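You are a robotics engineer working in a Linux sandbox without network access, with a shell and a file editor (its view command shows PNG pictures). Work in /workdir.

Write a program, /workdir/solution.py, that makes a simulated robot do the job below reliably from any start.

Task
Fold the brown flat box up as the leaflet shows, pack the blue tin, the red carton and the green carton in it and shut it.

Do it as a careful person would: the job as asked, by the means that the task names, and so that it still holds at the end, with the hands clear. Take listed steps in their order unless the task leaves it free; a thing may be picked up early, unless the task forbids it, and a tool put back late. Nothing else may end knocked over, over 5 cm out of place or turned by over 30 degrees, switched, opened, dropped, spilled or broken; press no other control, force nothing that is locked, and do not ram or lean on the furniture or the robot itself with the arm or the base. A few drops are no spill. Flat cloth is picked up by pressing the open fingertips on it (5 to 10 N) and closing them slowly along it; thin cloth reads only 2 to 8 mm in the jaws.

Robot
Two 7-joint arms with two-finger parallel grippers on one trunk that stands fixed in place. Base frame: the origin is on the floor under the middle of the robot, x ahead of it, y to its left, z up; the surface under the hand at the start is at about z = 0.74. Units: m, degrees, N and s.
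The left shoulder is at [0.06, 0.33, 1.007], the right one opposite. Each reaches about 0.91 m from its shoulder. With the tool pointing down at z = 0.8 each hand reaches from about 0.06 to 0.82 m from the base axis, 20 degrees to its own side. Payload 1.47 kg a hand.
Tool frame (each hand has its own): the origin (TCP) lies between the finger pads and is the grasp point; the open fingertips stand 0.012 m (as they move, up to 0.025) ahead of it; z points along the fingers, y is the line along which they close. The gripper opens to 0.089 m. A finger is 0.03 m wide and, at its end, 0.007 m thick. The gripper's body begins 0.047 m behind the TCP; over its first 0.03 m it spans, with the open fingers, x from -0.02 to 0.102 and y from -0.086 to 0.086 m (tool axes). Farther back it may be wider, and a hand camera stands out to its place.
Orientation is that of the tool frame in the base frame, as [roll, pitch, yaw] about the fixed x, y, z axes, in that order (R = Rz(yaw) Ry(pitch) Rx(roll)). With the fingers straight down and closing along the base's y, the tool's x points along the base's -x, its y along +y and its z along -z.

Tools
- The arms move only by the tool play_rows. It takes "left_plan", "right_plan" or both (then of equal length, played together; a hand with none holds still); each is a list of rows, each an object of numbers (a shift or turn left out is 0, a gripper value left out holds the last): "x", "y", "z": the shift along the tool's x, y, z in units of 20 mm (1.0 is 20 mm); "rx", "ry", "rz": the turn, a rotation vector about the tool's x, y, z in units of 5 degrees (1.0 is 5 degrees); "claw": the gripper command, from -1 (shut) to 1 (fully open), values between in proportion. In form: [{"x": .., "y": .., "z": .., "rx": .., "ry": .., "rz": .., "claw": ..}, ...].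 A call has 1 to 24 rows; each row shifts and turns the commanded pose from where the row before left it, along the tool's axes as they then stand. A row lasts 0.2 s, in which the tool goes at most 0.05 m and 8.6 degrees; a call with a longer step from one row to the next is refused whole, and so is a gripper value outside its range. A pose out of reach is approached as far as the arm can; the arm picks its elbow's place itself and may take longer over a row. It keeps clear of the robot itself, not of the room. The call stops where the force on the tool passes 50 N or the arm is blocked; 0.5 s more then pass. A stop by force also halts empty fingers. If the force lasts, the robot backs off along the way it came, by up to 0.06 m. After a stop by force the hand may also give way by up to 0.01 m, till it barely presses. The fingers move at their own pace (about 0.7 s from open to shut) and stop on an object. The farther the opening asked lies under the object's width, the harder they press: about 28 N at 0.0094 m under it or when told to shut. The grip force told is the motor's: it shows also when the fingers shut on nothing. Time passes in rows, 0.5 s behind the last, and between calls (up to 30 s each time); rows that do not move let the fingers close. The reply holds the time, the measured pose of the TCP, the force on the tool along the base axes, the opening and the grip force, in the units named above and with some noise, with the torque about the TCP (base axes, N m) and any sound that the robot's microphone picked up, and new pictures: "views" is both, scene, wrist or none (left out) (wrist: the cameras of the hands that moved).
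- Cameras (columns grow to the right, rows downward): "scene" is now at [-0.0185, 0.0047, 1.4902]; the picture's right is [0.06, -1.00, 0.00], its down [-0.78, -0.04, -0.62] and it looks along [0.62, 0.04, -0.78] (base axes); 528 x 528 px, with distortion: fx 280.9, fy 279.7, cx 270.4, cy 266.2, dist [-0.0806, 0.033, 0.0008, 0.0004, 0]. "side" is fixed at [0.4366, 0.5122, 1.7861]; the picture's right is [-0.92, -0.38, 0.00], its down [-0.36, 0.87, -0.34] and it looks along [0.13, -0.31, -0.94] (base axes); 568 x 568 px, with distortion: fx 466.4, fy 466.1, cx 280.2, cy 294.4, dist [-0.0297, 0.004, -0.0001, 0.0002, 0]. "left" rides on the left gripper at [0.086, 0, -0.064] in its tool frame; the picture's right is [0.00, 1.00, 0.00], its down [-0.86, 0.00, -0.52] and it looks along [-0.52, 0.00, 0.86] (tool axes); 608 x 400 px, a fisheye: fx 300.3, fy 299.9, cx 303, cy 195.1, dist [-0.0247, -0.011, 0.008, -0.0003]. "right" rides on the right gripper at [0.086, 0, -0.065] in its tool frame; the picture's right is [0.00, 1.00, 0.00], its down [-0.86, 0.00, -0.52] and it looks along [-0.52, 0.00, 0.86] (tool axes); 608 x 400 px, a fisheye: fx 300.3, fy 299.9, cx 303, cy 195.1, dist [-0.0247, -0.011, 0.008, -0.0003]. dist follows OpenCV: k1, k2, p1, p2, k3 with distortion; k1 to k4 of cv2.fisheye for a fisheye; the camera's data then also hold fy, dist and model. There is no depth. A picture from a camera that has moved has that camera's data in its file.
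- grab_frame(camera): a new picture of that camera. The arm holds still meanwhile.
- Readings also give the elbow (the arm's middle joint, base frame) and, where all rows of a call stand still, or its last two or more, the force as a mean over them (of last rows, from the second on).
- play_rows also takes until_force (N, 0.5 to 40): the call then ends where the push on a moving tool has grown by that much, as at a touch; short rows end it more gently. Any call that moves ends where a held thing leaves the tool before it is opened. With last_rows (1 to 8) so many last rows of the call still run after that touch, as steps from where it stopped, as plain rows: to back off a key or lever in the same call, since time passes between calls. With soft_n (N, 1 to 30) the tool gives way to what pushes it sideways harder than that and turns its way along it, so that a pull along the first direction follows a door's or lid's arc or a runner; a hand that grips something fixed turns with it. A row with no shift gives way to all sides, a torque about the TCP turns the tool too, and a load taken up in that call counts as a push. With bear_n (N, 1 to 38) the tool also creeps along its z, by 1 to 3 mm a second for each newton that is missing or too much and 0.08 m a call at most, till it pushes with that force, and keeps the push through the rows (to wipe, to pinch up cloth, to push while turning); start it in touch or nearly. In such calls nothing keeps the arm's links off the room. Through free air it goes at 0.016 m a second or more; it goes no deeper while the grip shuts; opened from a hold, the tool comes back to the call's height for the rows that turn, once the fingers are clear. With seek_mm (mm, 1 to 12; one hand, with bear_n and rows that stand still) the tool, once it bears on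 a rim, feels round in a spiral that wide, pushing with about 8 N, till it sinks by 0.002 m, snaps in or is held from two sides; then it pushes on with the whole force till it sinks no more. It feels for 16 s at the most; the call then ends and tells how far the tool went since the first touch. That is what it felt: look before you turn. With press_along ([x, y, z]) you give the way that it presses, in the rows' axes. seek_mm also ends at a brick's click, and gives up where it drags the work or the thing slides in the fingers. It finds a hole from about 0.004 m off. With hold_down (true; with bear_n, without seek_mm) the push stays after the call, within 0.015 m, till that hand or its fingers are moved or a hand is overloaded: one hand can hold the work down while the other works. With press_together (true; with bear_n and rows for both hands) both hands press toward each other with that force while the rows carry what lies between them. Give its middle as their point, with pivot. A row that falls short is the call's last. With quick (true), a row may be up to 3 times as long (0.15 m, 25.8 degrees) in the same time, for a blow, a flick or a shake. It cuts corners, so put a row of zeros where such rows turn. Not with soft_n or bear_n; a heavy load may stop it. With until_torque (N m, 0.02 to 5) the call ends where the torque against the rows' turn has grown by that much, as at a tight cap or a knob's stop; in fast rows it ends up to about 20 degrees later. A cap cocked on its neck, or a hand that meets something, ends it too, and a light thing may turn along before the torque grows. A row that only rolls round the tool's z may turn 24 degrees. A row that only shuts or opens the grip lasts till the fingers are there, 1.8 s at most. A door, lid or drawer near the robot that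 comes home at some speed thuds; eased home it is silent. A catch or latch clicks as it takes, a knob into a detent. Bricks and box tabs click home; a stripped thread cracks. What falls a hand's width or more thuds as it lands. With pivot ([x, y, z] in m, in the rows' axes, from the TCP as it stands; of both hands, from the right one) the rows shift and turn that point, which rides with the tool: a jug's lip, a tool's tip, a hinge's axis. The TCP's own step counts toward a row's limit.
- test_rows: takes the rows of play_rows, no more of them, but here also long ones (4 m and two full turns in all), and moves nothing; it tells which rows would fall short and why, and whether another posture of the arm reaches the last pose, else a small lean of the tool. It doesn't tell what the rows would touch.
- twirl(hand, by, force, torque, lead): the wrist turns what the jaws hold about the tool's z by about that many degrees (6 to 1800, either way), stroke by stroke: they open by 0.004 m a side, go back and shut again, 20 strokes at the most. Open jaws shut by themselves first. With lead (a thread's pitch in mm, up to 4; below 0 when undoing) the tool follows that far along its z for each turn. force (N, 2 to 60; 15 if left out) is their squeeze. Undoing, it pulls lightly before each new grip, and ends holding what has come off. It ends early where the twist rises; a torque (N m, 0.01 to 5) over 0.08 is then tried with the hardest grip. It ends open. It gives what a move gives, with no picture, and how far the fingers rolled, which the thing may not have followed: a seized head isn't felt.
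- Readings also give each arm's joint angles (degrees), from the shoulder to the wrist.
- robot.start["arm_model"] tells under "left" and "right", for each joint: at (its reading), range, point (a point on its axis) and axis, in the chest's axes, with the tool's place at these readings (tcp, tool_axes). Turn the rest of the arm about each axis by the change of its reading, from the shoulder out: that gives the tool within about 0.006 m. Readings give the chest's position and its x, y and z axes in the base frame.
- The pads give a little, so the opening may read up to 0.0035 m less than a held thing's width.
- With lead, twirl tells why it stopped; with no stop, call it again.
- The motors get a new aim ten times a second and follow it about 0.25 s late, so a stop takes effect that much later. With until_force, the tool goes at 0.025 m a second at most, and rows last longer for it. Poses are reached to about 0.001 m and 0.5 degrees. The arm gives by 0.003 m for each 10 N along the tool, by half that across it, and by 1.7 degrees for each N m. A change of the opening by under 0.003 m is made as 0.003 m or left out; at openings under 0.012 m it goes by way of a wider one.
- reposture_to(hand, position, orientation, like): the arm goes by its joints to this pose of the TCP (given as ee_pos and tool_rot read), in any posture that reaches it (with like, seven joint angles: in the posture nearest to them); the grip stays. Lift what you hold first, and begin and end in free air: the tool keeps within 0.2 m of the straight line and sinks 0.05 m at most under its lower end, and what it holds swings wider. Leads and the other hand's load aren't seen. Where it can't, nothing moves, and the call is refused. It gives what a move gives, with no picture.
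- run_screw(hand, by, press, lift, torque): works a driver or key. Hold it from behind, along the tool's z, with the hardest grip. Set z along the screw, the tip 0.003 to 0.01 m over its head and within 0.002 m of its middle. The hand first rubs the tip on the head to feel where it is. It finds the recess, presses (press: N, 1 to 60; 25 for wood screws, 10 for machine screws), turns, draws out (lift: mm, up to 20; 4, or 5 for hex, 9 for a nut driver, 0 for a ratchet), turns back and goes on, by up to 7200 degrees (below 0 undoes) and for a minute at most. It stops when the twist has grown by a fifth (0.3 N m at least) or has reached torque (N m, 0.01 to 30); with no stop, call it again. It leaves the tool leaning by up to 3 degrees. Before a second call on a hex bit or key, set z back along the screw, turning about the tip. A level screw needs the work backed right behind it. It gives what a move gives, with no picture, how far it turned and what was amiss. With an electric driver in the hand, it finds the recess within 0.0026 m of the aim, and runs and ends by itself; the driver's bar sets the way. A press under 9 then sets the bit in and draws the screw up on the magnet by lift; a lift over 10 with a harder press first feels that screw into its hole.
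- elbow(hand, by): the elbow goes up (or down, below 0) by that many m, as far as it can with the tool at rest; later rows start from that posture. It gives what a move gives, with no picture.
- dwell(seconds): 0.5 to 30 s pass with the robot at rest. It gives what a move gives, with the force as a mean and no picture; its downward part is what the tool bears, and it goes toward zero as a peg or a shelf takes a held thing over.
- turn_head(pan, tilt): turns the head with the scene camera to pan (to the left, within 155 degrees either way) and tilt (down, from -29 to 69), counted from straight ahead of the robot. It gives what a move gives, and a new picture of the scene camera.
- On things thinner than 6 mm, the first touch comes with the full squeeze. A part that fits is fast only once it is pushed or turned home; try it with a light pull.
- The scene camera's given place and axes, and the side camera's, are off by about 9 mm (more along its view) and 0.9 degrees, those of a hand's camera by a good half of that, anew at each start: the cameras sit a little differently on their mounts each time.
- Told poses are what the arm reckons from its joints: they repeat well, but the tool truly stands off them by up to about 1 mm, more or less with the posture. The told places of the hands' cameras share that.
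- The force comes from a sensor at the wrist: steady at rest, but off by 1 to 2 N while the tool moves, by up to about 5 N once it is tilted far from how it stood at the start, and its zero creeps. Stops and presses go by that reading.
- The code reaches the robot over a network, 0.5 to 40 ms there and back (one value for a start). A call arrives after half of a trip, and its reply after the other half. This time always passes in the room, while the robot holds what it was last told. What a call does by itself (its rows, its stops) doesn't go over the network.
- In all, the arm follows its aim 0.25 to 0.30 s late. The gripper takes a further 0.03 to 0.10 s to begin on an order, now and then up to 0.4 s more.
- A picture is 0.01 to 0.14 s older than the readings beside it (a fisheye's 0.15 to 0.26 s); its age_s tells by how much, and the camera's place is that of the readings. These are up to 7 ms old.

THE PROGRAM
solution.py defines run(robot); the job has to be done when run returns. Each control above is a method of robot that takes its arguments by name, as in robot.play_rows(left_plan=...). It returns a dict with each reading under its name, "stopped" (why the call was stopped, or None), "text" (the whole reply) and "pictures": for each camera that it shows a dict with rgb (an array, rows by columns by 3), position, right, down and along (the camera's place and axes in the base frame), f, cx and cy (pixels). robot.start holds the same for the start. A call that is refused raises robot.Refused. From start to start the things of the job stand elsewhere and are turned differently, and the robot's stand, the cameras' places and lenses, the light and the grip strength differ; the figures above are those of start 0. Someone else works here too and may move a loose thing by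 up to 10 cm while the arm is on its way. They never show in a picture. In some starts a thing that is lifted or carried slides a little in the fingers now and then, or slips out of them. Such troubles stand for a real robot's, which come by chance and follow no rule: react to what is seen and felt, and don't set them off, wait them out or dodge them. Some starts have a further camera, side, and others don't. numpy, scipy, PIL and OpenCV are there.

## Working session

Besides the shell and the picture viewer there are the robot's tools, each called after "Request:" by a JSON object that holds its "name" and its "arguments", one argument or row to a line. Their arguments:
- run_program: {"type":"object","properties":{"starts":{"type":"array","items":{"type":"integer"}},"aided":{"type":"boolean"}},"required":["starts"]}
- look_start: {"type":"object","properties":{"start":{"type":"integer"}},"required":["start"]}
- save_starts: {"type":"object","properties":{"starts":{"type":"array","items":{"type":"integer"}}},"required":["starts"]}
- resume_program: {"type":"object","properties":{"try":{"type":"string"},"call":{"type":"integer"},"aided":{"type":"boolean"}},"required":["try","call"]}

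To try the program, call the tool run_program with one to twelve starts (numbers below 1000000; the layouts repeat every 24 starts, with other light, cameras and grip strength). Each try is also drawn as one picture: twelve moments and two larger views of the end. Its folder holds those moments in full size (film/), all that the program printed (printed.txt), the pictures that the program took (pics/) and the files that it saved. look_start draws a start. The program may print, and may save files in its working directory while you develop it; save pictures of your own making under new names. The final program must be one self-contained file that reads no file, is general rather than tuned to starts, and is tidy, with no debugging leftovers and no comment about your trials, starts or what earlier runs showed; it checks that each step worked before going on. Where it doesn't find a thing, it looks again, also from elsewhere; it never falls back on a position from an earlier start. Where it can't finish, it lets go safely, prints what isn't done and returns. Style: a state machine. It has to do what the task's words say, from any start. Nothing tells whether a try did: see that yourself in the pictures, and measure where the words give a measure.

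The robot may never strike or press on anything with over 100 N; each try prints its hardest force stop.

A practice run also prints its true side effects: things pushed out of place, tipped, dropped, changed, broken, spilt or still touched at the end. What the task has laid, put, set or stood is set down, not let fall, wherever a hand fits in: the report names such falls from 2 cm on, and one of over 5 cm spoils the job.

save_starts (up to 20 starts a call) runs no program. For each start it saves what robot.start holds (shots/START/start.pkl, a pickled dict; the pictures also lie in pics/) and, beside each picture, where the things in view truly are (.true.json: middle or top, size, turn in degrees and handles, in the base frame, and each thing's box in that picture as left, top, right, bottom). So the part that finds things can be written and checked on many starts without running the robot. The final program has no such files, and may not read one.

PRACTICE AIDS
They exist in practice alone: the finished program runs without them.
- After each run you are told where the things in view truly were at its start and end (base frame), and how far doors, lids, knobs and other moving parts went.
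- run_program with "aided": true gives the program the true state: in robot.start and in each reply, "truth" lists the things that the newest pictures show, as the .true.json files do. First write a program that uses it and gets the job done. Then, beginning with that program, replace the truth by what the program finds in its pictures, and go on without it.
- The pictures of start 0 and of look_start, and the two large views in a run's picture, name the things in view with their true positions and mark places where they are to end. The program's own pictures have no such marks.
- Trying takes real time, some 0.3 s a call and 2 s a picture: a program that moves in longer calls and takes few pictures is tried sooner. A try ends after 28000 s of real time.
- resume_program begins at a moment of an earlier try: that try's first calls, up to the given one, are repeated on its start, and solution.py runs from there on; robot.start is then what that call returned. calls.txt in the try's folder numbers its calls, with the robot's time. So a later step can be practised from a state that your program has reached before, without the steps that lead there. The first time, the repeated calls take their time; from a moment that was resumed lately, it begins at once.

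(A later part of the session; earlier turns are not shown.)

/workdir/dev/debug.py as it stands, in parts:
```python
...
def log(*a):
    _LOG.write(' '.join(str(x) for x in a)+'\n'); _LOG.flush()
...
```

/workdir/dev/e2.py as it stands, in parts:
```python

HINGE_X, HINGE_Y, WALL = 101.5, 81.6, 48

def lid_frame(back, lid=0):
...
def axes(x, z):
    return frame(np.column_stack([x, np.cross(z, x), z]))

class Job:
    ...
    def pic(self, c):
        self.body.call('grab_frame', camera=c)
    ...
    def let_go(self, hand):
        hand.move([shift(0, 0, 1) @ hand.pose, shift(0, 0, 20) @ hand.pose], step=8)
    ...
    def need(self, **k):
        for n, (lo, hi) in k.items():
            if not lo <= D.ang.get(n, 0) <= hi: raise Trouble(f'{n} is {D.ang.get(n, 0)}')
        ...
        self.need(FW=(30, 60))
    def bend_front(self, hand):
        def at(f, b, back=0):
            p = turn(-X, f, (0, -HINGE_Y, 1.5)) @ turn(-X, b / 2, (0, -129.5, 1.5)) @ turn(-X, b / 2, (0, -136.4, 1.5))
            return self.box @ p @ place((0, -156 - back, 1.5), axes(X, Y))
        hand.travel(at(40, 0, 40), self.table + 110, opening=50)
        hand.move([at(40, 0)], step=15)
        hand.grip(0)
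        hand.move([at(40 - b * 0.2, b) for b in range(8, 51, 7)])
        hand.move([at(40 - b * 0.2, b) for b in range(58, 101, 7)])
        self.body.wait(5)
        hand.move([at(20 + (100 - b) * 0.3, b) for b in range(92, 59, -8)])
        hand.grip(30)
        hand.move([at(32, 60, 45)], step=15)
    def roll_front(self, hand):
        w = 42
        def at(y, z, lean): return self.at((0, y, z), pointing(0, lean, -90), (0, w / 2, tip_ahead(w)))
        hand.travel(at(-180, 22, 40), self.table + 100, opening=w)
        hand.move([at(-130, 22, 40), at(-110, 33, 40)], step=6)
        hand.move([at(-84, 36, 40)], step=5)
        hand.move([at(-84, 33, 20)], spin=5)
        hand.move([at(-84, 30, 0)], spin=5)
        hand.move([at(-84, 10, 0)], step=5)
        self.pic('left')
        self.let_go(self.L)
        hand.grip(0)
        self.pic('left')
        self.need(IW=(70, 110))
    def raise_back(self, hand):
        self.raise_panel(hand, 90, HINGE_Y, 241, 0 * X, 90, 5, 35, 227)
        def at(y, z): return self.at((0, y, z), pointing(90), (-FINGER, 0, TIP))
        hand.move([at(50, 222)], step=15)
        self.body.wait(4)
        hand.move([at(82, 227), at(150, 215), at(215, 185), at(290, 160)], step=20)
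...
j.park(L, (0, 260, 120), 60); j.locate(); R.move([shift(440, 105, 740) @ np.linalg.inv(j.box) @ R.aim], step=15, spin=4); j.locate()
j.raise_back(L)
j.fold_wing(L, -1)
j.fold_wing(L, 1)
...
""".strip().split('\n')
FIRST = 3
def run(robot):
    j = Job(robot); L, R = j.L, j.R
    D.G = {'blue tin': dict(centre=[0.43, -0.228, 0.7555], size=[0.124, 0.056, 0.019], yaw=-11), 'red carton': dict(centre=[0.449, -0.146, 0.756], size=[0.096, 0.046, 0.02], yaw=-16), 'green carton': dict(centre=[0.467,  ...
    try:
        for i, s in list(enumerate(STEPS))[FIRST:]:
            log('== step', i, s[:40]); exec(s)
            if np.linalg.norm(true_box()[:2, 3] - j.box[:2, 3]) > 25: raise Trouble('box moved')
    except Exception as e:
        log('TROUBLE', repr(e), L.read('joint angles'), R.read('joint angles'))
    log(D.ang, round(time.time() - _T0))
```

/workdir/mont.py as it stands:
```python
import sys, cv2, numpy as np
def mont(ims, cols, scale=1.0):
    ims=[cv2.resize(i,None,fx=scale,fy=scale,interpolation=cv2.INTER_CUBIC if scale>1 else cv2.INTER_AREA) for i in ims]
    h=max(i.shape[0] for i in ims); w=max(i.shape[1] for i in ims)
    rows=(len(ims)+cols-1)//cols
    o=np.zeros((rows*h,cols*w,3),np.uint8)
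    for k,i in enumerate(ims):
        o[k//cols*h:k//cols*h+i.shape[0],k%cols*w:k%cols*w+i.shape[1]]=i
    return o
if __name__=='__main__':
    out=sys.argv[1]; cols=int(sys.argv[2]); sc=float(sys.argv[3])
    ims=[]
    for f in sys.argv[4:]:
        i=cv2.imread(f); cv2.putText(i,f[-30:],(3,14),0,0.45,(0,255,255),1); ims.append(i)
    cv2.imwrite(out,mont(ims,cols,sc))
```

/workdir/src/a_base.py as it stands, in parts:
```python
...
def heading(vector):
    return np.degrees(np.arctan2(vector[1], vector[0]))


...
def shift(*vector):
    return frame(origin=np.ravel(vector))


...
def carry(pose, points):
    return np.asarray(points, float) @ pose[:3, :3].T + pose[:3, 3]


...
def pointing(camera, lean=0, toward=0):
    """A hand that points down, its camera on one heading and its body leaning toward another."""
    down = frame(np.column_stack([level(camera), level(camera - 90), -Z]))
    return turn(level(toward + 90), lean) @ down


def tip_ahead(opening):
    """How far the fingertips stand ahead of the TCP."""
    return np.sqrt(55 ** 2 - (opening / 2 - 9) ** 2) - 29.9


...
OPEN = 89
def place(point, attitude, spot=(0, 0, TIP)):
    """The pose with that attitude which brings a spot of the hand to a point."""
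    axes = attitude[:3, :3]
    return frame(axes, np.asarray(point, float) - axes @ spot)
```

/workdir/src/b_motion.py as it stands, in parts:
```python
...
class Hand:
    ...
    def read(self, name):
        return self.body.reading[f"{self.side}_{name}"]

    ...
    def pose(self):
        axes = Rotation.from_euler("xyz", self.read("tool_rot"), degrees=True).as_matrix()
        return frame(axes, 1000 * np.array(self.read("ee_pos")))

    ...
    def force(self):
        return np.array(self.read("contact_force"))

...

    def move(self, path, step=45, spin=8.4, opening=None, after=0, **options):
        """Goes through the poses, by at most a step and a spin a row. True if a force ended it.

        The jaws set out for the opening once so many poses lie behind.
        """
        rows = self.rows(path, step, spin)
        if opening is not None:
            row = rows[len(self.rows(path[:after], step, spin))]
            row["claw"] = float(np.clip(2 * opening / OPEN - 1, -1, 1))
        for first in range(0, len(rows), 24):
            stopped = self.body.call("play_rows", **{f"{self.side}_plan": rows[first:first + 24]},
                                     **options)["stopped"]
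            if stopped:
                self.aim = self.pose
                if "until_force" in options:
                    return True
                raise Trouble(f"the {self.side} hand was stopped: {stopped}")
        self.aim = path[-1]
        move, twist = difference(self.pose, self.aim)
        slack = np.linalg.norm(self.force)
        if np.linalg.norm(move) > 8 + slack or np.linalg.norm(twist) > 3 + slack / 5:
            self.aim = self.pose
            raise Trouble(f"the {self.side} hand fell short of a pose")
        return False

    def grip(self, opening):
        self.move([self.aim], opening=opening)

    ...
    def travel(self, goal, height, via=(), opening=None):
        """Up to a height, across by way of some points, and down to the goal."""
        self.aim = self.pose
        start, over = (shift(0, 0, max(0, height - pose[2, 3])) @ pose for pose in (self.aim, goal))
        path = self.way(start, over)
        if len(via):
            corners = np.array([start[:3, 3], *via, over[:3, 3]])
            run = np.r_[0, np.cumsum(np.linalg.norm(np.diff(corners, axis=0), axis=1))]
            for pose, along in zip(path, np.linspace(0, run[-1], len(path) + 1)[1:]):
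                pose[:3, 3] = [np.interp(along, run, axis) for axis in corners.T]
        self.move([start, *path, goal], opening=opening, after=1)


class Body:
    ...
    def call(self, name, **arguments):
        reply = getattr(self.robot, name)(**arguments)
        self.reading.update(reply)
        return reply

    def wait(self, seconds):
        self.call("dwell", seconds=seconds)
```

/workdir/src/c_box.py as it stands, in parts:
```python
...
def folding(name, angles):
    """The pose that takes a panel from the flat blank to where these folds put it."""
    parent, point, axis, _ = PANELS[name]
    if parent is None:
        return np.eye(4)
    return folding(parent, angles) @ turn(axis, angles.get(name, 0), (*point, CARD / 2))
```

```bash
cd /workdir && python3 - <<'E'
s=open('src/b_motion.py').read()
s=s.replace('''    def move(self, path, step=45, spin=8.4, opening=None, after=0, **options):
        """Goes through the poses, by at most a step and a spin a row. True if a force ended it.

        The jaws set out for the opening once so many poses lie behind.
        """
        rows = self.rows(path, step, spin)
        if opening is not None:
            row = rows[len(self.rows(path[:after], step, spin))]
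            row["claw"] = float(np.clip(2 * opening / OPEN - 1, -1, 1))
''','''    def move(self, path, step=45, spin=8.4, openings=(), **options):
        """Goes through the poses, by at most a step and a spin a row. True if a force ended it.

        The jaws set out for each opening as the pose of the same number is reached.
        """
        rows = self.rows(path, step, spin)
        for count, opening in enumerate(openings, 1):
            if opening is not None:
                row = rows[len(self.rows(path[:count], step, spin)) - 1]
                row["claw"] = float(np.clip(2 * opening / OPEN - 1, -1, 1))
''')
s=s.replace("self.move([self.aim], opening=opening)","self.move([self.aim], openings=[opening])")
s=s.replace("self.move([start, *path, goal], opening=opening, after=1)","self.move([start, *path, goal], openings=[None, opening])")
open('src/b_motion.py','w').write(s)
s=open('dev/e2.py').read()
a=s.index("    def bend_front("); b=s.index("    def raise_back(")
s=s[:a]+'''    def bend_front(self, hand):
        def at(f, b, back=0):
            iw = min(0.87 * b, 100)
            return self.box @ folding('inner wall', {'front wall': f, 'wall top': b - iw, 'inner wall': iw}) @ place((0, -156 - back, 1.5), axes(X, Y))
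        hand.travel(at(40, 0, 40), self.table + 110, opening=50)
        hand.move([at(40, 0)], step=15)
        hand.grip(0)
        hand.move([at(40 - b * 0.34, b) for b in range(8, 61, 10)])
        hand.move([at(40 - b * 0.34, b) for b in range(70, 121, 10)])
        self.body.wait(5)
        hand.move([at((120 - b) * 0.8, b) for b in range(112, 63, -8)])
        hand.grip(30)
        hand.move([at(44, 64, 45)], step=15)
    def roll_front(self, hand):
        def jaws(outer, inner):
            span = np.subtract(inner, outer); w = np.linalg.norm(span)
            return self.at((0, *outer), pointing(0, heading(span), -90), (0, w / 2, tip_ahead(w))), w
        hand.travel(jaws((-170, 25), (-126, 101))[0], self.table + 100, opening=88)
        hand.move([jaws((-125, 25), (-81, 101))[0]], step=10)
        hand.move([jaws((-82, 25), (-38, 101))[0]], step=5)
        keys = np.array([(-82, 25, -38, 101), (-82, 25, -49, 75), (-82.5, 24, -49, 56), (-83, 22, -50, 40), (-83.5, 19, -56, 25), (-84, 14, -62, 14), (-84, 9, -70, 9)])
        for a, b in zip(keys, keys[1:]):
            n = int(abs(jaws(a[:2], a[2:])[1] - jaws(b[:2], b[2:])[1]) / 3.1) or 1
            path, ws = zip(*[jaws(k[:2], k[2:]) for k in np.linspace(a, b, n + 1)[1:]])
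            hand.move(list(path), step=2, spin=3, openings=ws)
            if b[3] in (56, 25): self.pic('left')
        self.let_go(self.L)
        hand.grip(0)
        self.pic('left')
        self.need(WT=(70, 110))
'''+s[b:]
s=s.replace("HINGE_X, HINGE_Y, WALL = 101.5, 81.6, 48\n","")
s=s.replace("j.raise_back(L)\n","j.pic('scene'); j.raise_back(L)\n")
s=s.replace("FIRST = 3","FIRST = 7")
open('dev/e2.py','w').write(s)
E
sed -i 's#src/b_motion.py dev#src/b_motion.py src/c_box.py dev#' B; ./B e2; sed -n '47,52p' runs/017_start16/calls.txt
```

```text
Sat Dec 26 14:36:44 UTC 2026
47 124.3 s play_rows
48 126.0 s play_rows
49 129.6 s play_rows
50 133.3 s play_rows
51 134.7 s play_rows
52 135.6 s play_rows
```

```bash
cd /workdir && python3 - <<'E'
s=open('dev/e2.py').read()
s=s.replace("    j = Job(robot); L, R = j.L, j.R\n","    j = Job(robot); L, R = j.L, j.R\n    for h in (L, R):\n        if h.force[2] > 10: h.aim = shift(0, 0, -0.55 * h.force[2]) @ h.pose\n")
s=s.replace("FIRST = 7","FIRST = 10")
open('dev/e2.py','w').write(s)
E
./B e2; sed -n '68,71p' runs/017_start16/calls.txt
```

```text
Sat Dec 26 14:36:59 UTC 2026
68 176.1 s play_rows
69 178.1 s play_rows
70 181.8 s play_rows
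71 183.0 s play_rows
```

Request:
{"name": "resume_program", "arguments": {
  "try": "017_start16",
  "call": 69,
  "aided": true
}}

```text
start 16: the program ran to its end; ended at 211 s after 16 calls; force stops 0; side effects: parcel is still touched; parcel front is still touched; parcel inner is still touched; picture: runs/018_start16/film.png
truly, at the start (base frame, m): brown flat box middle [0.449, 0.211, 0.741], turned 0.0 degrees; blue tin middle [0.43, -0.228, 0.755], turned -11.0 degrees; brown flat box inside top [0.449, 0.213, 0.743], turned 0.0 degrees; red carton middle [0.449, -0.146, 0.756], turned -16.0 degrees; green carton middle [0.467, -0.07, 0.755], turned -16.0 degrees; goods board middle [0.448, -0.152, 0.743], turned -13.0 degrees; brown flat box left side middle [0.323, 0.211, 0.741], turned to 0.0 degrees (shut 90.0, open 0.0); brown flat box front wall middle [0.449, 0.105, 0.741], turned to -0.0 degrees (shut 90.0, open 0.0); brown flat box back wall middle [0.449, 0.317, 0.741], turned to -0.0 degrees (shut 90.0, open 0.0); brown flat box wall top middle [0.449, 0.078, 0.741], turned to -0.0 degrees (shut 90.0, open 0.0); brown flat box left front ear middle [0.323, 0.104, 0.741], turned to -0.0 degrees (shut 90.0, open 0.0); brown flat box left back ear middle [0.324, 0.316, 0.741], turned to 0.0 degrees (shut 90.0, open 0.0); brown flat box inner wall middle [0.449, 0.051, 0.741], turned to 0.0 degrees (shut 90.0, open 0.0); brown flat box right side middle [0.575, 0.211, 0.741], turned to 0.0 degrees (shut 90.0, open 0.0); brown flat box right front ear middle [0.574, 0.103, 0.741], turned to -0.0 degrees (shut 90.0, open 0.0); brown flat box right back ear middle [0.574, 0.316, 0.741], turned to 0.0 degrees (shut 90.0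, open 0.0)
truly, at the end (base frame, m): brown flat box middle [0.441, 0.211, 0.741], turned 4.0 degrees; blue tin middle [0.43, -0.228, 0.755], turned -11.0 degrees; brown flat box inside top [0.44, 0.213, 0.743], turned 4.0 degrees; red carton middle [0.449, -0.146, 0.756], turned -16.0 degrees; green carton middle [0.467, -0.07, 0.755], turned -16.0 degrees; brown flat box wall top middle [0.447, 0.131, 0.793], turned to 4.9 degrees (shut 90.0, open 0.0); brown flat box inner wall middle [0.445, 0.155, 0.793], turned to 91.6 degrees (shut 90.0, open 0.0); brown flat box front wall middle [0.447, 0.13, 0.766], turned to 91.0 degrees (shut 90.0, open 0.0); brown flat box back wall middle [0.433, 0.316, 0.742], turned to 0.1 degrees (shut 90.0, open 0.0); brown flat box right front ear middle [0.523, 0.141, 0.77], turned to 94.4 degrees (shut 90.0, open 0.0); brown flat box left back ear middle [0.355, 0.287, 0.77], turned to 81.9 degrees (shut 90.0, open 0.0); brown flat box right back ear middle [0.514, 0.299, 0.77], turned to 80.8 degrees (shut 90.0, open 0.0); brown flat box left front ear middle [0.369, 0.13, 0.77], turned to 94.7 degrees (shut 90.0, open 0.0); brown flat box left side middle [0.335, 0.203, 0.765], turned to 79.6 degrees (shut 90.0, open 0.0); brown flat box right side middle [0.546, 0.219, 0.765], turned to 79.5 degrees (shut 90.0, open 0.0); brown flat box lid middle [0.425, 0.417, 0.742], turned to -0.1 degrees (shut 90.0, open 0.0)
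truly, parts that move: brown flat box left side turns from 90 (shut) to 0 (open) degrees: 0 at the start, 0 to 79.6 on the way, 79.6 at the end; brown flat box front wall turns from 90 (shut) to 0 (open) degrees: -0 at the start, -0 to 91 on the way, 91 at the end; brown flat box back wall turns from 90 (shut) to 0 (open) degrees: -0 at the start, -0 to 0.2 on the way, 0.1 at the end; brown flat box wall top turns from 90 (shut) to 0 (open) degrees: -0 at the start, -0.9 to 13.7 on the way, 4.9 at the end; brown flat box left front ear turns from 90 (shut) to 0 (open) degrees: -0 at the start, -1.3 to 139.5 on the way, 94.7 at the end; brown flat box left back ear turns from 90 (shut) to 0 (open) degrees: 0 at the start, -1.3 to 141.3 on the way, 81.9 at the end; brown flat box inner wall turns from 90 (shut) to 0 (open) degrees: 0 at the start, -0.5 to 107.7 on the way, 91.6 at the end; brown flat box right side turns from 90 (shut) to 0 (open) degrees: 0 at the start, 0 to 135.4 on the way, 79.5 at the end
```

```bash
cd /workdir && ./L
```

```text
## /workdir/runs/018_start16
box [441.  211.4 740. ] 4.2
== step 10 j.bend_front(R)
1 travel/bend_fro t182 l[-1.6 45.4 6.3] F[-0.2 1.5 21.9] R[ 0.1 -170.4  76.1] F[0.1 -0. -0.3] w50.0   | box[ 0. -0.] -0.0
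2 bend_f/<module> t183 l[-1.6 45.4 6.4] F[0.1 1.8 21.6] R[ 0.5 -140.1  50. ] F[0.  0. -0.2] w50.0   | box[ 0. -0.] -0.0
3 grip/bend_fro t184 l[-1.6 45.3 6.3] F[0.  1.8 21.8] R[ 0. -138.9  48.8] F[0.5 -0.2 -0.1] w3.2   | box[-0.2  0. ] -0.0
4 bend_f/<module> t186 l[-2.1 44.5 6.2] F[0.1 0.4 21.7] R[-0.5 -136.7  43. ] F[-3.6 -2.2 5.2] w2.8   | FW=22 WT=14 IW=42 box[-0.7 -1. ] -0.1
5 bend_f/<module> t188 l[-2.1 44.5 6.2] F[-0.1 0.5 21.8] R[-0.3 -127.5  22.3] F[-2. -2.  3.8] w2.8   | FW=2 WT=10 IW=106 box[-0.7 -1. ] -0.1
6 bend_f/<module> t193 l[-2. 44.5 6.2] F[-0.  0.8 21.5] r[-0.2 -127.4  22.1] F[-1.4 -1.5 3.3] w2.8   | WT=9 IW=108 box[-0.7 -0.8] -0.1
7 bend_f/<module> t195 l[-2. 44.5 6.1] F[-0.  0.8 21.6] R[ 0. -114.7  59.2] F[-0.2 -2.2 0.8] w2.8   | FW=45 WT=2 IW=62 box[-0.7 -0.8] -0.1
8 grip/bend_fro t196 l[-2. 44.5 6.1] F[-0.  0.7 21.7] R[ 0.2 -114.7  59.1] F[0.1 0.1 -0.1] w30.1   | FW=33 box[-0.7 -0.8] -0.1
9 bend_f/<module> t197 l[-2. 44.5 6.1] F[-0.2 0.6 22. ] R[ 0.1 -100.7 101.1] F[0.1 0.2 0.2] w30.1   | FW=25 WT=1 box[-0.7 -0.8] -0.1
== step 11 j.roll_front(R)
10 travel/roll_fro t200 l[-2. 44.5 6.1] F[-0.4 0.7 22.1] R[ 1. -148.5  63.3] F[0.3 -0. -0.1] w87.5   | box[-0.7 -0.8] -0.1
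11 roll_f/<module> t202 l[-2. 44.5 6.1] F[-0.1 0.8 21.6] R[ 0.9 -106.6  62.9] F[-0.3 -4.5 1.2] w88.9   | FW=29 box[-0.7 -0.8] -0.1
12 roll_f/<module> t204 l[-2. 44.6 6.1] F[-0.  1. 21.5] R[1.7 -65.4 63.2] F[-0.1 -6.9 1.5] w89.2   | LFE=85 RFE=86 FW=77 IW=61 box[-0.7 -0.8] -0.1
13 roll_f/<module> t207 l[-2. 44.6 6.1] F[-0.  1. 21.5] R[1.3 -67.5 51.1] F[0.6 -3.4 0.7] w59.8   | LFE=89 RFE=89 FW=87 IW=64 box[-0.7 -0.8] -0.1
14 roll_f/<module> t208 l[-2.1 44.7 6.1] F[0.1 1.3 21.6] R[1.6 -65.8 46. ] F[-0.6 -3.4 7.6] w47.9   | LFE=93 RFE=92 FW=90 WT=2 IW=79 box[-0.7 -0.8] -0.1
15 roll_f/<module> t208 pic left   | box[-0.7 -0.8] -0.1
16 roll_f/<module> t211 l[-2. 44.9 7.2] F[-1.  0.6 3.6] R[2.1 -64.8 43.3] F[0.2 -2.8 1.2] w39.5 stopped in row 6 (right hand): the held thing left the tool; the commanded pose is now the measured one  | LS=80 RS=80 LFE=95 RFE=94 FW=91 WT=5 IW=92 box[
TROUBLE Trouble('the right hand was stopped: stopped in row 6 (right hand): the held thing left the tool; the commanded pose is now the measured one') [41.3, 11.2, -40.1, 145.4, 58.7, 38.6, -74.3] [72.4, 33.8, -30.1, 109.1, 69.4, 39.4, -10.6]
{'LS': 79.6, 'RS': 79.5, 'LFE': 94.7, 'RFE': 94.4, 'LBE': 82.0, 'RBE': 80.9, 'FW': 91.0, 'WT': 4.9, 'IW': 91.6} 284
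```

```bash
cd /workdir && ./L 014 | grep -E "FW=|WT=|IW=" | cut -c1-220; python3 mont.py v/a.png 1 1.5 runs/018_start16/pics/*_left.png
```

```text
46 raise_/fold_fro t169 l[0.5 44.3 6.4] F[-1.4 1.1 25.2] R[ 0.4 -170.1  66.4] F[-1. -6.3 2.3]   | FW=30 WT=13 IW=12 box[0.2 0.4] 0.2
47 raise_/fold_fro t171 l[0.5 44.3 6.4] F[-1.7 0.9 25.4] R[-0. -203.7  2.3] F[0.1 -0.  0. ]   | FW=7 WT=-1 IW=-0 box[0.2 0.4] 0.2
48 raise_/fold_fro t175 l[0.5 44.4 6.4] F[-1.5 1. 25.6] R[0.6 -98.5 82.1] F[0.5 -1.8 1. ]   | LFE=88 FW=85 WT=7 IW=6 box[0.4 0.4] 0.2
49 fold_f/<module> t178 l[0.5 44.4 6.4] F[-1.5 1. 25.4] R[1.2 -93.4 82. ] F[-0.1 -1.  0.6]   | LFE=89 FW=89 WT=4 IW=3 box[0.4 0.4] 0.2
50 fold_f/<module> t179 l[0.5 44.4 6.4] F[-1.3 1. 25.3] R[ 0.7 -111.  86.7] F[-0.4 -0.8 -0.2] w42.0   | FW=90 WT=5 IW=4 box[0.4 0.4] 0.2
51 fold_f/<module> t180 l[0.5 44.4 6.4] F[-1.4 1.1 25.2] R[1.5 -86.6 80. ] F[-0.4 -1.8 2.3] w42.0   | LS=70 LFE=134 FW=101 WT=11 IW=9 box[0.4 0.4] 0.2
52 fold_f/<module> t182 l[0.5 44.4 6.4] F[-1.3 0.9 25.2] R[2.6 -72.  62.3] F[0.2 -0.5 7.3] w42.7   | LS=68 LFE=150 FW=106 WT=25 IW=13 box[0.4 0.4] 0.2
53 fold_f/<module> t184 l[0.5 44.4 6.4] F[-1.3 1. 25.3] R[2. -59.9 42.7] F[0.7 2.6 7.7] w45.1   | LS=64 LFE=146 FW=107 WT=48 box[0.4 0.4] 0.2
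54 fold_f/<module> t185 l[0.5 44.3 6.4] F[-1.1 0.9 24.9] R[1.6 -59.7 21.8] F[-1.5 0.8 13.3] w48.6   | LFE=144 FW=106 WT=50 IW=10 box[0.4 0.4] 0.2
58 grip/fold_fro t188 R[2.6 -62.8 20.5] F[-4.4 -4.3 16.3] w38.1   | LFE=149 WT=59 box[1.5 2.6] 0.2
60 travel/park t192 L[0.2 260.8 119.4] F[-0.3 0.1 -0.1] r[2.8 -63.3 20.6] F[-3. -4.4 16.1] w37.4   | FW=104 WT=60 box[1.7 2.8] -0.1
61 <modul/run t194 R[-5.9 -106.2  14.5] F[0.4 0.6 1. ] w33.9 stopped in row 4 (right hand): the held thing left the tool; the commanded pose is now the measured one  | LS=66 LFE=147 FW=71 WT=101 box[ -6.1 -17. ] -0.8
```

View /workdir/v/a.png

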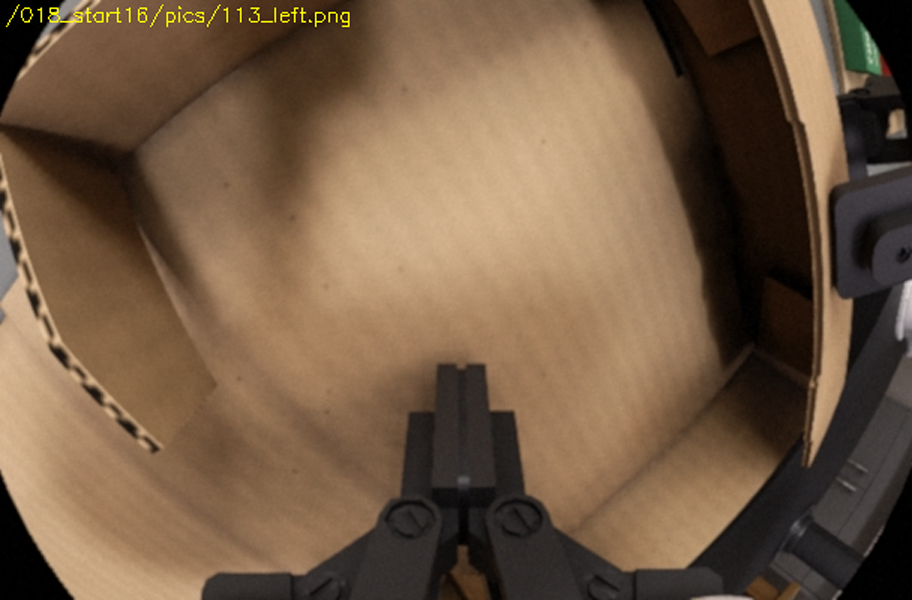

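```bash
cd /workdir
python3 - <<'E'
s=open('dev/e2.py').read()
a=s.index("    def roll_front("); b=s.index("    def raise_back(")
s=s[:a]+'''    def roll_front(self, hand):
        L = self.L
        self.body.call('play_rows', left_plan=[{}] * 5, bear_n=24, hold_down=True, press_along=(-L.pose[2, :3]).tolist())
        def jaws(*k):
            span = np.subtract(k[2:], k[:2]); w = np.linalg.norm(span)
            return self.at((0, *k[:2]), pointing(0, heading(span), -90), (0, w / 2, tip_ahead(w))), w
        hand.travel(jaws(-170, 25, -126, 101)[0], self.table + 100, opening=88)
        hand.move([jaws(-125, 20, -81, 96)[0]], step=10)
        hand.move([jaws(-82, 27, -38, 103)[0]], step=6)
        keys = np.array([(-82, 27, -38, 103), (-82, 27, -49, 78)])
        path, ws = zip(*[jaws(*k) for k in np.linspace(*keys, 8)[1:]])
        hand.move(list(path), step=2, spin=3, openings=ws)
        for k in [(-83, 25, -50, 66), (-83, 24, -50, 57), (-83, 22, -50, 47), (-83, 20, -53, 35), (-83, 17, -58, 26), (-83, 13, -63, 17), (-84, 9, -68, 9)]:
            goal, w = jaws(*k)
            sag = hand.aim[:3, 3] - hand.pose[:3, 3]
            try:
                hand.grip(w)
                hand.move([shift(sag) @ goal], step=4, spin=4)
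            except Trouble as e:
                log(e); hand.move([shift(sag) @ goal], step=4, spin=4)
            log('   goal', carry(np.linalg.inv(self.box) @ goal, (0, 0, tip_ahead(w))), round(w))
            if k[3] in (26,): self.pic('left')
        self.let_go(self.L)
        hand.grip(0)
        self.pic('left')
        self.need(WT=(70, 110))
'''+s[b:]
s=s.replace("FIRST = 10","FIRST = 11")
open('dev/e2.py','w').write(s)
E
./B e2; sed -n '78,79p' runs/018_start16/calls.txt
```

```text
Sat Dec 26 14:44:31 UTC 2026
78 197.3 s play_rows
79 200.5 s play_rows
```

Request:
{"name": "resume_program", "arguments": {
  "try": "018_start16",
  "call": 78,
  "aided": true
}}

```text
start 16: the program ran to its end; ended at 231 s after 26 calls; force stops 0; side effects: parcel is still touched; parcel front is still touched; parcel inner is still touched; picture: runs/019_start16/film.png
truly, at the start (base frame, m): brown flat box middle [0.449, 0.211, 0.741], turned 0.0 degrees; blue tin middle [0.43, -0.228, 0.755], turned -11.0 degrees; brown flat box inside top [0.449, 0.213, 0.743], turned 0.0 degrees; red carton middle [0.449, -0.146, 0.756], turned -16.0 degrees; green carton middle [0.467, -0.07, 0.755], turned -16.0 degrees; goods board middle [0.448, -0.152, 0.743], turned -13.0 degrees; brown flat box left side middle [0.323, 0.211, 0.741], turned to 0.0 degrees (shut 90.0, open 0.0); brown flat box front wall middle [0.449, 0.105, 0.741], turned to -0.0 degrees (shut 90.0, open 0.0); brown flat box back wall middle [0.449, 0.317, 0.741], turned to -0.0 degrees (shut 90.0, open 0.0); brown flat box wall top middle [0.449, 0.078, 0.741], turned to -0.0 degrees (shut 90.0, open 0.0); brown flat box left front ear middle [0.323, 0.104, 0.741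], turned to -0.0 degrees (shut 90.0, open 0.0); brown flat box left back ear middle [0.324, 0.316, 0.741], turned to 0.0 degrees (shut 90.0, open 0.0); brown flat box inner wall middle [0.449, 0.051, 0.741], turned to 0.0 degrees (shut 90.0, open 0.0); brown flat box right side middle [0.575, 0.211, 0.741], turned to 0.0 degrees (shut 90.0, open 0.0); brown flat box right front ear middle [0.574, 0.103, 0.741], turned to -0.0 degrees (shut 90.0, open 0.0); brown flat box right back ear middle [0.574, 0.316, 0.741], turned to 0.0 degrees (shut 90.0, open 0.0)
truly, at the end (base frame, m): brown flat box middle [0.44, 0.211, 0.741], turned 4.0 degrees; blue tin middle [0.43, -0.228, 0.755], turned -11.0 degrees; brown flat box inside top [0.44, 0.212, 0.743], turned 4.0 degrees; red carton middle [0.449, -0.146, 0.756], turned -16.0 degrees; green carton middle [0.467, -0.07, 0.755], turned -16.0 degrees; brown flat box inner wall middle [0.446, 0.138, 0.77], turned to 122.9 degrees (shut 90.0, open 0.0); brown flat box front wall middle [0.446, 0.129, 0.766], turned to 90.5 degrees (shut 90.0, open 0.0); brown flat box wall top middle [0.446, 0.132, 0.792], turned to 49.6 degrees (shut 90.0, open 0.0); brown flat box back wall middle [0.433, 0.316, 0.742], turned to 0.1 degrees (shut 90.0, open 0.0); brown flat box right front ear middle [0.519, 0.138, 0.767], turned to 89.9 degrees (shut 90.0, open 0.0); brown flat box left back ear middle [0.359, 0.287, 0.767], turned to 81.9 degrees (shut 90.0, open 0.0); brown flat box right back ear middle [0.51, 0.298, 0.767], turned to 80.8 degrees (shut 90.0, open 0.0); brown flat box left side middle [0.338, 0.203, 0.766], turned to 87.5 degrees (shut 90.0, open 0.0); brown flat box right side middle [0.543, 0.218, 0.766],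 turned to 87.5 degrees (shut 90.0, open 0.0); brown flat box lid middle [0.425, 0.416, 0.742], turned to -0.2 degrees (shut 90.0, open 0.0); brown flat box left lid wing middle [0.31, 0.411, 0.742], turned to 0.0 degrees (shut 90.0, open 0.0)
truly, parts that move: brown flat box left side turns from 90 (shut) to 0 (open) degrees: 0 at the start, 0 to 87.5 on the way, 87.5 at the end; brown flat box front wall turns from 90 (shut) to 0 (open) degrees: -0 at the start, -0 to 91.3 on the way, 90.5 at the end; brown flat box back wall turns from 90 (shut) to 0 (open) degrees: -0 at the start, -0 to 0.2 on the way, 0.1 at the end; brown flat box wall top turns from 90 (shut) to 0 (open) degrees: -0 at the start, -0 to 49.6 on the way, 49.6 at the end; brown flat box left front ear turns from 90 (shut) to 0 (open) degrees: -0 at the start, -0 to 94.7 on the way, 89.9 at the end; brown flat box left back ear turns from 90 (shut) to 0 (open) degrees: 0 at the start, 0 to 82 on the way, 81.9 at the end; brown flat box inner wall turns from 90 (shut) to 0 (open) degrees: 0 at the start, 0 to 122.9 on the way, 122.9 at the end; brown flat box right side turns from 90 (shut) to 0 (open) degrees: 0 at the start, 0 to 87.5 on the way, 87.5 at the end
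```

```bash
cd /workdir && ./L
```

```text
## /workdir/runs/019_start16
box [440.4 210.6 740. ] 4.1
== step 11 j.roll_front(R)
1 <modul/run t199 L[-1.1 45.5 6.3] F[-0.6 0.2 23.9]   | box[-0.  0.] 0.0
2 travel/roll_fro t202 l[-1.2 45.4 6.3] F[-0.7 0.4 23.8] R[-0.1 -147.6  63.1] F[0.3 0.1 -0.2] w87.5   | box[-0.  0.] 0.0
3 roll_f/<module> t204 l[-1.2 45.4 6.3] F[-0.4 0. 23.8] R[ 0.2 -103.1  58.2] F[0.3 -0.4 -0.6] w87.5   | box[-0.  0.] 0.0
4 roll_f/<module> t206 l[-1.1 45.5 6.3] F[-0.6 0.3 23.9] R[1.2 -64.1 65.8] F[-1.2 -6.3 1.2] w88.9   | LFE=86 RFE=86 FW=79 box[-0.  0.] 0.0
5 roll_f/<module> t209 l[-1.1 45.6 6.3] F[-0.6 0.4 24.1] R[1.1 -67.2 52.8] F[0.8 -4.9 0.2] w58.8   | LFE=88 RFE=88 FW=86 box[-0.  0.] 0.0
6 grip/roll_fro t209 l[-1.1 45.6 6.3] F[-0.5 0.3 24. ] R[1.1 -67.8 50.5] F[1.2 -4.8 -2.3] w52.8   | LFE=90 RFE=90 FW=89 IW=63 box[-0.  0.] 0.0
7 roll_f/<module> t210 l[-1.1 45.6 6.3] F[-0.5 0.6 23.7] R[0.7 -65.3 48. ] F[1.6 -3.  2.5] w52.5   | LFE=94 RFE=94 FW=91 IW=68 box[-0.  0.] 0.0
   goal [ -0.  -66.5  45.5] 53
8 grip/roll_fro t211 l[-1.1 45.6 6.3] F[-0.6 0.6 23.9] R[0.9 -66.8 46.2] F[0.9 -5.1 2.1] w47.9   | IW=73 box[-0.  0.] 0.0
9 roll_f/<module> t213 l[-1.1 45.6 6.3] F[-0.7 0.6 24.1] R[0.8 -66.1 44.8] F[0.6 -1.2 1.2] w46.5 stopped in row 2 (right hand): the held thing left the tool; the commanded pose is now the measured one  | LS=77 RS=77 WT=4 IW=77 box[-0.  0.] 0.0
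the right hand was stopped: stopped in row 2 (right hand): the held thing left the tool; the commanded pose is now the measured one
10 roll_f/<module> t214 l[-1.1 45.6 6.3] F[-0.6 0.6 24. ] R[0.8 -65.7 41.7] F[2. -0.8 6.2] w47.3   | LFE=95 RFE=94 IW=82 box[-0.  0.] 0.0
   goal [ -0.  -66.5  40.5] 47
11 grip/roll_fro t215 l[-1.1 45.6 6.3] F[-0.4 0.8 23.7] R[0.9 -67.  40.4] F[0.6 -3.6 6.5] w43.7   | LS=78 RS=78 LFE=91 RFE=91 FW=89 IW=90 box[-0.  0.] 0.0
12 roll_f/<module> t216 l[-1.1 45.7 6.3] F[-0.7 1. 24. ] R[0.9 -66.4 40.4] F[0.7 -0.6 1.7] w41.3 stopped in row 2 (right hand): the held thing left the tool; the commanded pose is now the measured one  | LS=80 RS=80 FW=90 WT=6 IW=91 box[-0.  0.] 0.0
the right hand was stopped: stopped in row 2 (right hand): the held thing left the tool; the commanded pose is now the measured one
13 roll_f/<module> t217 l[-1.1 45.6 6.3] F[-0.4 0.6 23.6] R[0.7 -66.5 36.5] F[0.7 -3.3 9.6] w42.0   | WT=8 IW=96 box[-0.  0.] 0.0
   goal [ -0.  -66.5  34.5] 41
14 grip/roll_fro t218 l[-1.1 45.7 6.3] F[-0.4 0.7 23.8] R[0.7 -66.6 35.7] F[1.3 -2.2 9. ] w38.8   | LS=80 RS=80 LFE=90 RFE=90 IW=101 box[-0.  0.] 0.0
15 roll_f/<module> t220 l[-1.2 45.7 6.3] F[-0.  0.8 23.1] R[1.1 -65.9 34.8] F[-2.4 -4.9 20.5] w35.7   | LS=81 RS=81 LFE=91 RFE=91 WT=12 IW=103 box[-0.  0.] 0.0
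   goal [  0.  -68.   27.5] 34
16 grip/roll_fro t221 l[-1.1 45.8 6.3] F[0.1 1. 23. ] R[1.3 -67.7 32.8] F[-1.2 -5.8 18.8] w32.5   | LS=82 RS=82 LFE=90 RFE=90 IW=111 box[-0.  0.] 0.0
17 roll_f/<module> t222 l[-1.2 45.7 6.3] F[0.3 0.8 23. ] R[1.4 -67.8 29.6] F[-4.1 -4.3 29.7] w30.4   | LS=84 RS=84 LFE=91 RFE=91 WT=18 IW=113 box[-0.  0.] 0.0
   goal [ -0.  -70.5  21.5] 27
18 roll_f/<module> t222 pic left   | box[-0.  0.] 0.0
19 grip/roll_fro t223 l[-1.2 45.7 6.3] F[0.2 1.1 22.8] R[1.6 -69.1 26.8] F[-2.3 -4.9 28.2] w28.0   | LS=84 RS=84 LFE=90 RFE=90 WT=25 IW=114 box[-0.  0.] 0.0
20 roll_f/<module> t225 l[-1.1 45.7 6.3] F[-0.2 0.6 23.4] R[2.3 -70.5 15.2] F[1.8 2.2 26.8] w24.8   | LS=86 RS=86 WT=39 IW=116 box[ 0.2 -0. ] 0.0
   goal [ -0. -73.  15.] 20
21 grip/roll_fro t226 l[-1.1 45.6 6.3] F[0.1 -0. 23.4] R[-1.2 -74.  3.3] F[0.9 0.5 14.7] w17.1   | LS=87 RS=87 WT=48 IW=122 box[-0.  0.] 0.0
22 roll_f/<module> t227 l[-1.1 45.6 6.3] F[-0.5 0.3 23.6] R[-1.2 -74.7  3.2] F[1.1 0. 1. ] w16.8 stopped in row 3 (right hand): the held thing left the tool; the commanded pose is now the measured one  | box[-0.  0.] 0.0
the right hand was stopped: stopped in row 3 (right hand): the held thing left the tool; the commanded pose is now the measured one
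23 roll_f/<module> t229 l[-1.2 45.6 6.3] F[0.  0.6 23.4] R[-1.2 -74.6  2.7] F[1.7 4. 18.9] w16.8   | box[-0.  0.] 0.0
   goal [ -0. -76.   9.] 16
24 let_go/roll_fro t230 L[-7.3 45.8 28. ] F[0.  0.2 -0.2] r[-1.2 -74.7  2.7] F[2.9 3.8 18.9] w16.8   | box[-0.  0.] 0.0
25 grip/roll_fro t231 R[-1.2 -75.9  2.8] F[2.2 2.1 19.7] w14.3   | WT=50 IW=123 box[-0.  0.] 0.0
26 roll_f/<module> t231 pic left   | box[-0.  0.] 0.0
TROUBLE Trouble('WT is 49.6') [42.3, 5.4, -41.7, 147.0, 50.6, 38.4, -67.5] [84.3, 48.6, -42.4, 94.5, 40.9, 51.6, 21.9]
{'LS': 87.4, 'RS': 87.4, 'LFE': 89.5, 'RFE': 89.5, 'LBE': 82.0, 'RBE': 80.8, 'FW': 90.2, 'WT': 49.6, 'IW': 122.9} 101
```

```bash
cd /workdir
python3 - <<'E'
s=open('dev/e2.py').read()
a=s.index("        for k in [(-83, 25, -50, 66)"); b=s.index("    def raise_back(")
s=s[:a]+'''        def go(goal):
            try: hand.move([goal], step=5, spin=5)
            except Trouble as e:
                log('again'); hand.move([goal], step=5, spin=5)
        for k in [(-82, 22, -50, 62), (-82, 22, -50, 48), (-82, 20, -54, 37), (-82.5, 20, -60, 28), (-83, 19, -67, 20)]:
            goal, w = jaws(*k)
            go(shift(0, 0, -4) @ goal)
            hand.grip(w)
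            log('   goal', carry(np.linalg.inv(self.box) @ goal, (0, 0, tip_ahead(w))), round(w))
        self.let_go(self.L)
        go(jaws(-83, 17, -70, 17)[0])
        hand.grip(0)
        hand.move([shift(0, 0, -6) @ hand.aim], step=3)
        self.pic('left')
        hand.grip(18)
        go(jaws(-83, 8, -73, 8)[0])
        hand.grip(0)
        hand.move([shift(0, 0, -4) @ hand.aim], step=3)
        hand.grip(18)
        hand.move([shift(0, 0, 4) @ hand.aim], step=3)
        self.need(WT=(70, 110), IW=(70,110))
        hand.grip(0)
'''+s[b:]
open('dev/e2.py','w').write(s)
E
./B e2
```

```text
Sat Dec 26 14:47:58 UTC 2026
```

Request:
{"name": "resume_program", "arguments": {
  "try": "018_start16",
  "call": 78,
  "aided": true
}}

```text
start 16: the program ran to its end; ended at 219 s after 13 calls; force stops 0; side effects: parcel is still touched; parcel front is still touched; parcel inner is still touched; picture: runs/020_start16/film.png
truly, at the start (base frame, m): brown flat box middle [0.449, 0.211, 0.741], turned 0.0 degrees; blue tin middle [0.43, -0.228, 0.755], turned -11.0 degrees; brown flat box inside top [0.449, 0.213, 0.743], turned 0.0 degrees; red carton middle [0.449, -0.146, 0.756], turned -16.0 degrees; green carton middle [0.467, -0.07, 0.755], turned -16.0 degrees; goods board middle [0.448, -0.152, 0.743], turned -13.0 degrees; brown flat box left side middle [0.323, 0.211, 0.741], turned to 0.0 degrees (shut 90.0, open 0.0); brown flat box front wall middle [0.449, 0.105, 0.741], turned to -0.0 degrees (shut 90.0, open 0.0); brown flat box back wall middle [0.449, 0.317, 0.741], turned to -0.0 degrees (shut 90.0, open 0.0); brown flat box wall top middle [0.449, 0.078, 0.741], turned to -0.0 degrees (shut 90.0, open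 0.0); brown flat box left front ear middle [0.323, 0.104, 0.741], turned to -0.0 degrees (shut 90.0, open 0.0); brown flat box left back ear middle [0.324, 0.316, 0.741], turned to 0.0 degrees (shut 90.0, open 0.0); brown flat box inner wall middle [0.449, 0.051, 0.741], turned to 0.0 degrees (shut 90.0, open 0.0); brown flat box right side middle [0.575, 0.211, 0.741], turned to 0.0 degrees (shut 90.0, open 0.0); brown flat box right front ear middle [0.574, 0.103, 0.741], turned to -0.0 degrees (shut 90.0, open 0.0); brown flat box right back ear middle [0.574, 0.316, 0.741], turned to 0.0 degrees (shut 90.0, open 0.0)
truly, at the end (base frame, m): brown flat box middle [0.44, 0.211, 0.741], turned 4.0 degrees; blue tin middle [0.43, -0.228, 0.755], turned -11.0 degrees; brown flat box inside top [0.44, 0.212, 0.743], turned 4.0 degrees; red carton middle [0.449, -0.146, 0.756], turned -16.0 degrees; green carton middle [0.467, -0.07, 0.755], turned -16.0 degrees; brown flat box wall top middle [0.446, 0.129, 0.793], turned to 8.1 degrees (shut 90.0, open 0.0); brown flat box inner wall middle [0.445, 0.148, 0.781], turned to 122.6 degrees (shut 90.0, open 0.0); brown flat box front wall middle [0.446, 0.129, 0.766], turned to 89.4 degrees (shut 90.0, open 0.0); brown flat box back wall middle [0.433, 0.316, 0.741], turned to 0.2 degrees (shut 90.0, open 0.0); brown flat box left front ear middle [0.372, 0.127, 0.768], turned to 89.5 degrees (shut 90.0, open 0.0); brown flat box right front ear middle [0.52, 0.138, 0.768], turned to 89.5 degrees (shut 90.0, open 0.0); brown flat box left back ear middle [0.358, 0.287, 0.768], turned to 81.9 degrees (shut 90.0, open 0.0); brown flat box right back ear middle [0.511, 0.299, 0.768], turned to 80.8 degrees (shut 90.0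, open 0.0); brown flat box left side middle [0.337, 0.203, 0.766], turned to 85.1 degrees (shut 90.0, open 0.0); brown flat box right side middle [0.544, 0.218, 0.766], turned to 85.1 degrees (shut 90.0, open 0.0); brown flat box lid middle [0.425, 0.416, 0.742], turned to -0.2 degrees (shut 90.0, open 0.0)
truly, parts that move: brown flat box left side turns from 90 (shut) to 0 (open) degrees: 0 at the start, 0 to 85.1 on the way, 85.1 at the end; brown flat box front wall turns from 90 (shut) to 0 (open) degrees: -0 at the start, -0 to 90.3 on the way, 89.4 at the end; brown flat box back wall turns from 90 (shut) to 0 (open) degrees: -0 at the start, -0 to 0.2 on the way, 0.2 at the end; brown flat box wall top turns from 90 (shut) to 0 (open) degrees: -0 at the start, -0 to 8.8 on the way, 8.1 at the end; brown flat box left front ear turns from 90 (shut) to 0 (open) degrees: -0 at the start, -0 to 98.7 on the way, 89.5 at the end; brown flat box left back ear turns from 90 (shut) to 0 (open) degrees: 0 at the start, 0 to 82 on the way, 81.9 at the end; brown flat box inner wall turns from 90 (shut) to 0 (open) degrees: 0 at the start, 0 to 122.6 on the way, 122.6 at the end; brown flat box right side turns from 90 (shut) to 0 (open) degrees: 0 at the start, 0 to 85.1 on the way, 85.1 at the end
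```

```bash
cd /workdir && ./L
```

```text
## /workdir/runs/020_start16
box [440.4 210.6 740. ] 4.1
== step 11 j.roll_front(R)
1 <modul/run t199 L[-1.1 45.5 6.3] F[-0.6 0.2 23.9]   | box[-0.  0.] 0.0
2 travel/roll_fro t202 l[-1.2 45.4 6.3] F[-0.9 0.4 24. ] R[ 0.3 -147.8  63.9] F[0.2 0.1 -0.3] w87.5   | box[-0.  0.] 0.0
3 roll_f/<module> t204 l[-1.2 45.4 6.3] F[-0.6 0.1 23.7] R[ 0.3 -103.3  58.2] F[0.3 -0.2 -0.7] w87.5   | box[-0.  0.] 0.0
4 roll_f/<module> t206 l[-1.1 45.5 6.3] F[-0.7 0.6 23.9] R[1.4 -64.6 65.8] F[0.7 -6.1 -0.1] w88.9   | LFE=86 RFE=86 FW=78 box[-0.  0.] 0.0
5 roll_f/<module> t208 l[-1.1 45.6 6.3] F[-0.5 0.6 23.8] R[1.2 -67.1 53.8] F[0.9 -3.3 0. ] w61.2   | LFE=88 RFE=88 FW=86 box[-0.  0.] 0.0
6 go/roll_fro t210 l[-1.1 45.6 6.3] F[-0.7 0.4 23.7] R[0.1 -66.2 42.6] F[0.7 -1.  3.1] w61.2   | FW=82 WT=4 IW=80 box[-0.  0.] 0.0
7 grip/roll_fro t211 l[-1.1 45.6 6.3] F[-0.5 0.6 23.6] R[0.3 -67.1 42.4] F[-1.2 -4.4 5.9] w55.6   | WT=3 IW=84 box[-0.  0.] 0.0
   goal [ -0. -66.  42.] 51
8 go/roll_fro t212 l[-1.1 45.6 6.3] F[-0.5 0.8 23.9] R[0.7 -62.9 41.5] F[0.7 -1.9 1.1] w52.2 stopped in row 3 (right hand): the held thing left the tool; the commanded pose is now the measured one  | LS=78 RS=78 LFE=98 RFE=97 FW=89 WT=4 IW=85 box[ 0.
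again
9 go/roll_fro t213 l[-1.1 45.6 6.3] F[-0.4 0.6 23.6] R[0.8 -62.  39.2] F[0.4 2.1 8.5] w52.8   | LFE=99 RFE=98 FW=90 IW=86 box[ 0.2 -0. ] 0.0
10 grip/roll_fro t214 l[-1.1 45.6 6.3] F[-0.2 0.5 23.5] R[0.9 -63.7 38.1] F[-1.5 -1.4 9.8] w49.7   | LS=79 RS=79 LFE=95 RFE=95 FW=88 WT=3 IW=94 box[ 0.2 -0. ] 0.0
   goal [ -0. -66.  35.] 41
11 go/roll_fro t216 l[-1.1 45.6 6.3] F[-0.4 0.4 23.8] R[0.7 -65.6 29.2] F[0.9 0.1 2.4] w41.3 stopped in row 2 (right hand): the held thing left the tool; the commanded pose is now the measured one  | LS=84 RS=84 LFE=89 RFE=89 WT=9 IW=111 box[ 0.2 -0.
again
12 go/roll_fro t217 l[-1.1 45.6 6.3] F[-0.5 0.4 23.6] R[0.8 -66.5 26.6] F[1.4 1.9 3.9] w41.6   | IW=114 box[ 0.2 -0. ] 0.0
13 grip/roll_fro t219 l[-1.1 45.6 6.3] F[-0.7 0.4 23.9] R[0.2 -67.4 24.9] F[1.6 0.7 0. ] w34.7 stopped in row 1 (right hand): the held thing left the tool; the commanded pose is now the measured one  | LS=85 RS=85 FW=89 IW=123 box[-0.  0.] 0.0
TROUBLE Trouble('the right hand was stopped: stopped in row 1 (right hand): the held thing left the tool; the commanded pose is now the measured one') [41.3, 11.5, -40.0, 145.3, 59.2, 38.8, -74.8] [70.7, 35.1, -28.1, 110.0, 73.8, 38.1, -15.1]
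{'LS': 85.1, 'RS': 85.1, 'LFE': 89.2, 'RFE': 89.2, 'LBE': 82.0, 'RBE': 80.8, 'FW': 89.4, 'WT': 8.8, 'IW': 122.6} 46
```

```bash
cd /workdir && python3 - <<'E'
s=open('dev/e2.py').read()
a=s.index("        def go(goal):"); b=s.index("    def raise_back(")
s=s[:a]+'''        def go(goal, w=None):
            for _ in range(3):
                try: return hand.move([goal], step=5, spin=5, openings=[w])
                except Trouble as e: log('again')
        for k in [(-82, 22, -50, 58), (-82, 20, -54, 40), (-82.5, 20, -60, 28), (-83, 19, -67, 20)]:
            goal, w = jaws(*k)
            go(shift(0, 0, -4) @ goal)
            go(hand.aim, w)
            log('   goal', carry(np.linalg.inv(self.box) @ goal, (0, 0, tip_ahead(w))), round(w))
        self.let_go(self.L)
        go(jaws(-83, 17, -70, 17)[0])
        go(hand.aim, 0)
        go(shift(0, 0, -6) @ hand.aim)
        self.pic('left')
        go(hand.aim, 18)
        go(jaws(-83, 8, -73, 8)[0])
        go(hand.aim, 0)
        go(shift(0, 0, -4) @ hand.aim)
        go(hand.aim, 18)
        go(shift(0, 0, 4) @ hand.aim)
        self.need(WT=(70, 110), IW=(70,110))
        hand.grip(0)
'''+s[b:]
open('dev/e2.py','w').write(s)
E
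./B e2
```

```text
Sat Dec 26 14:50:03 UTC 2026
```

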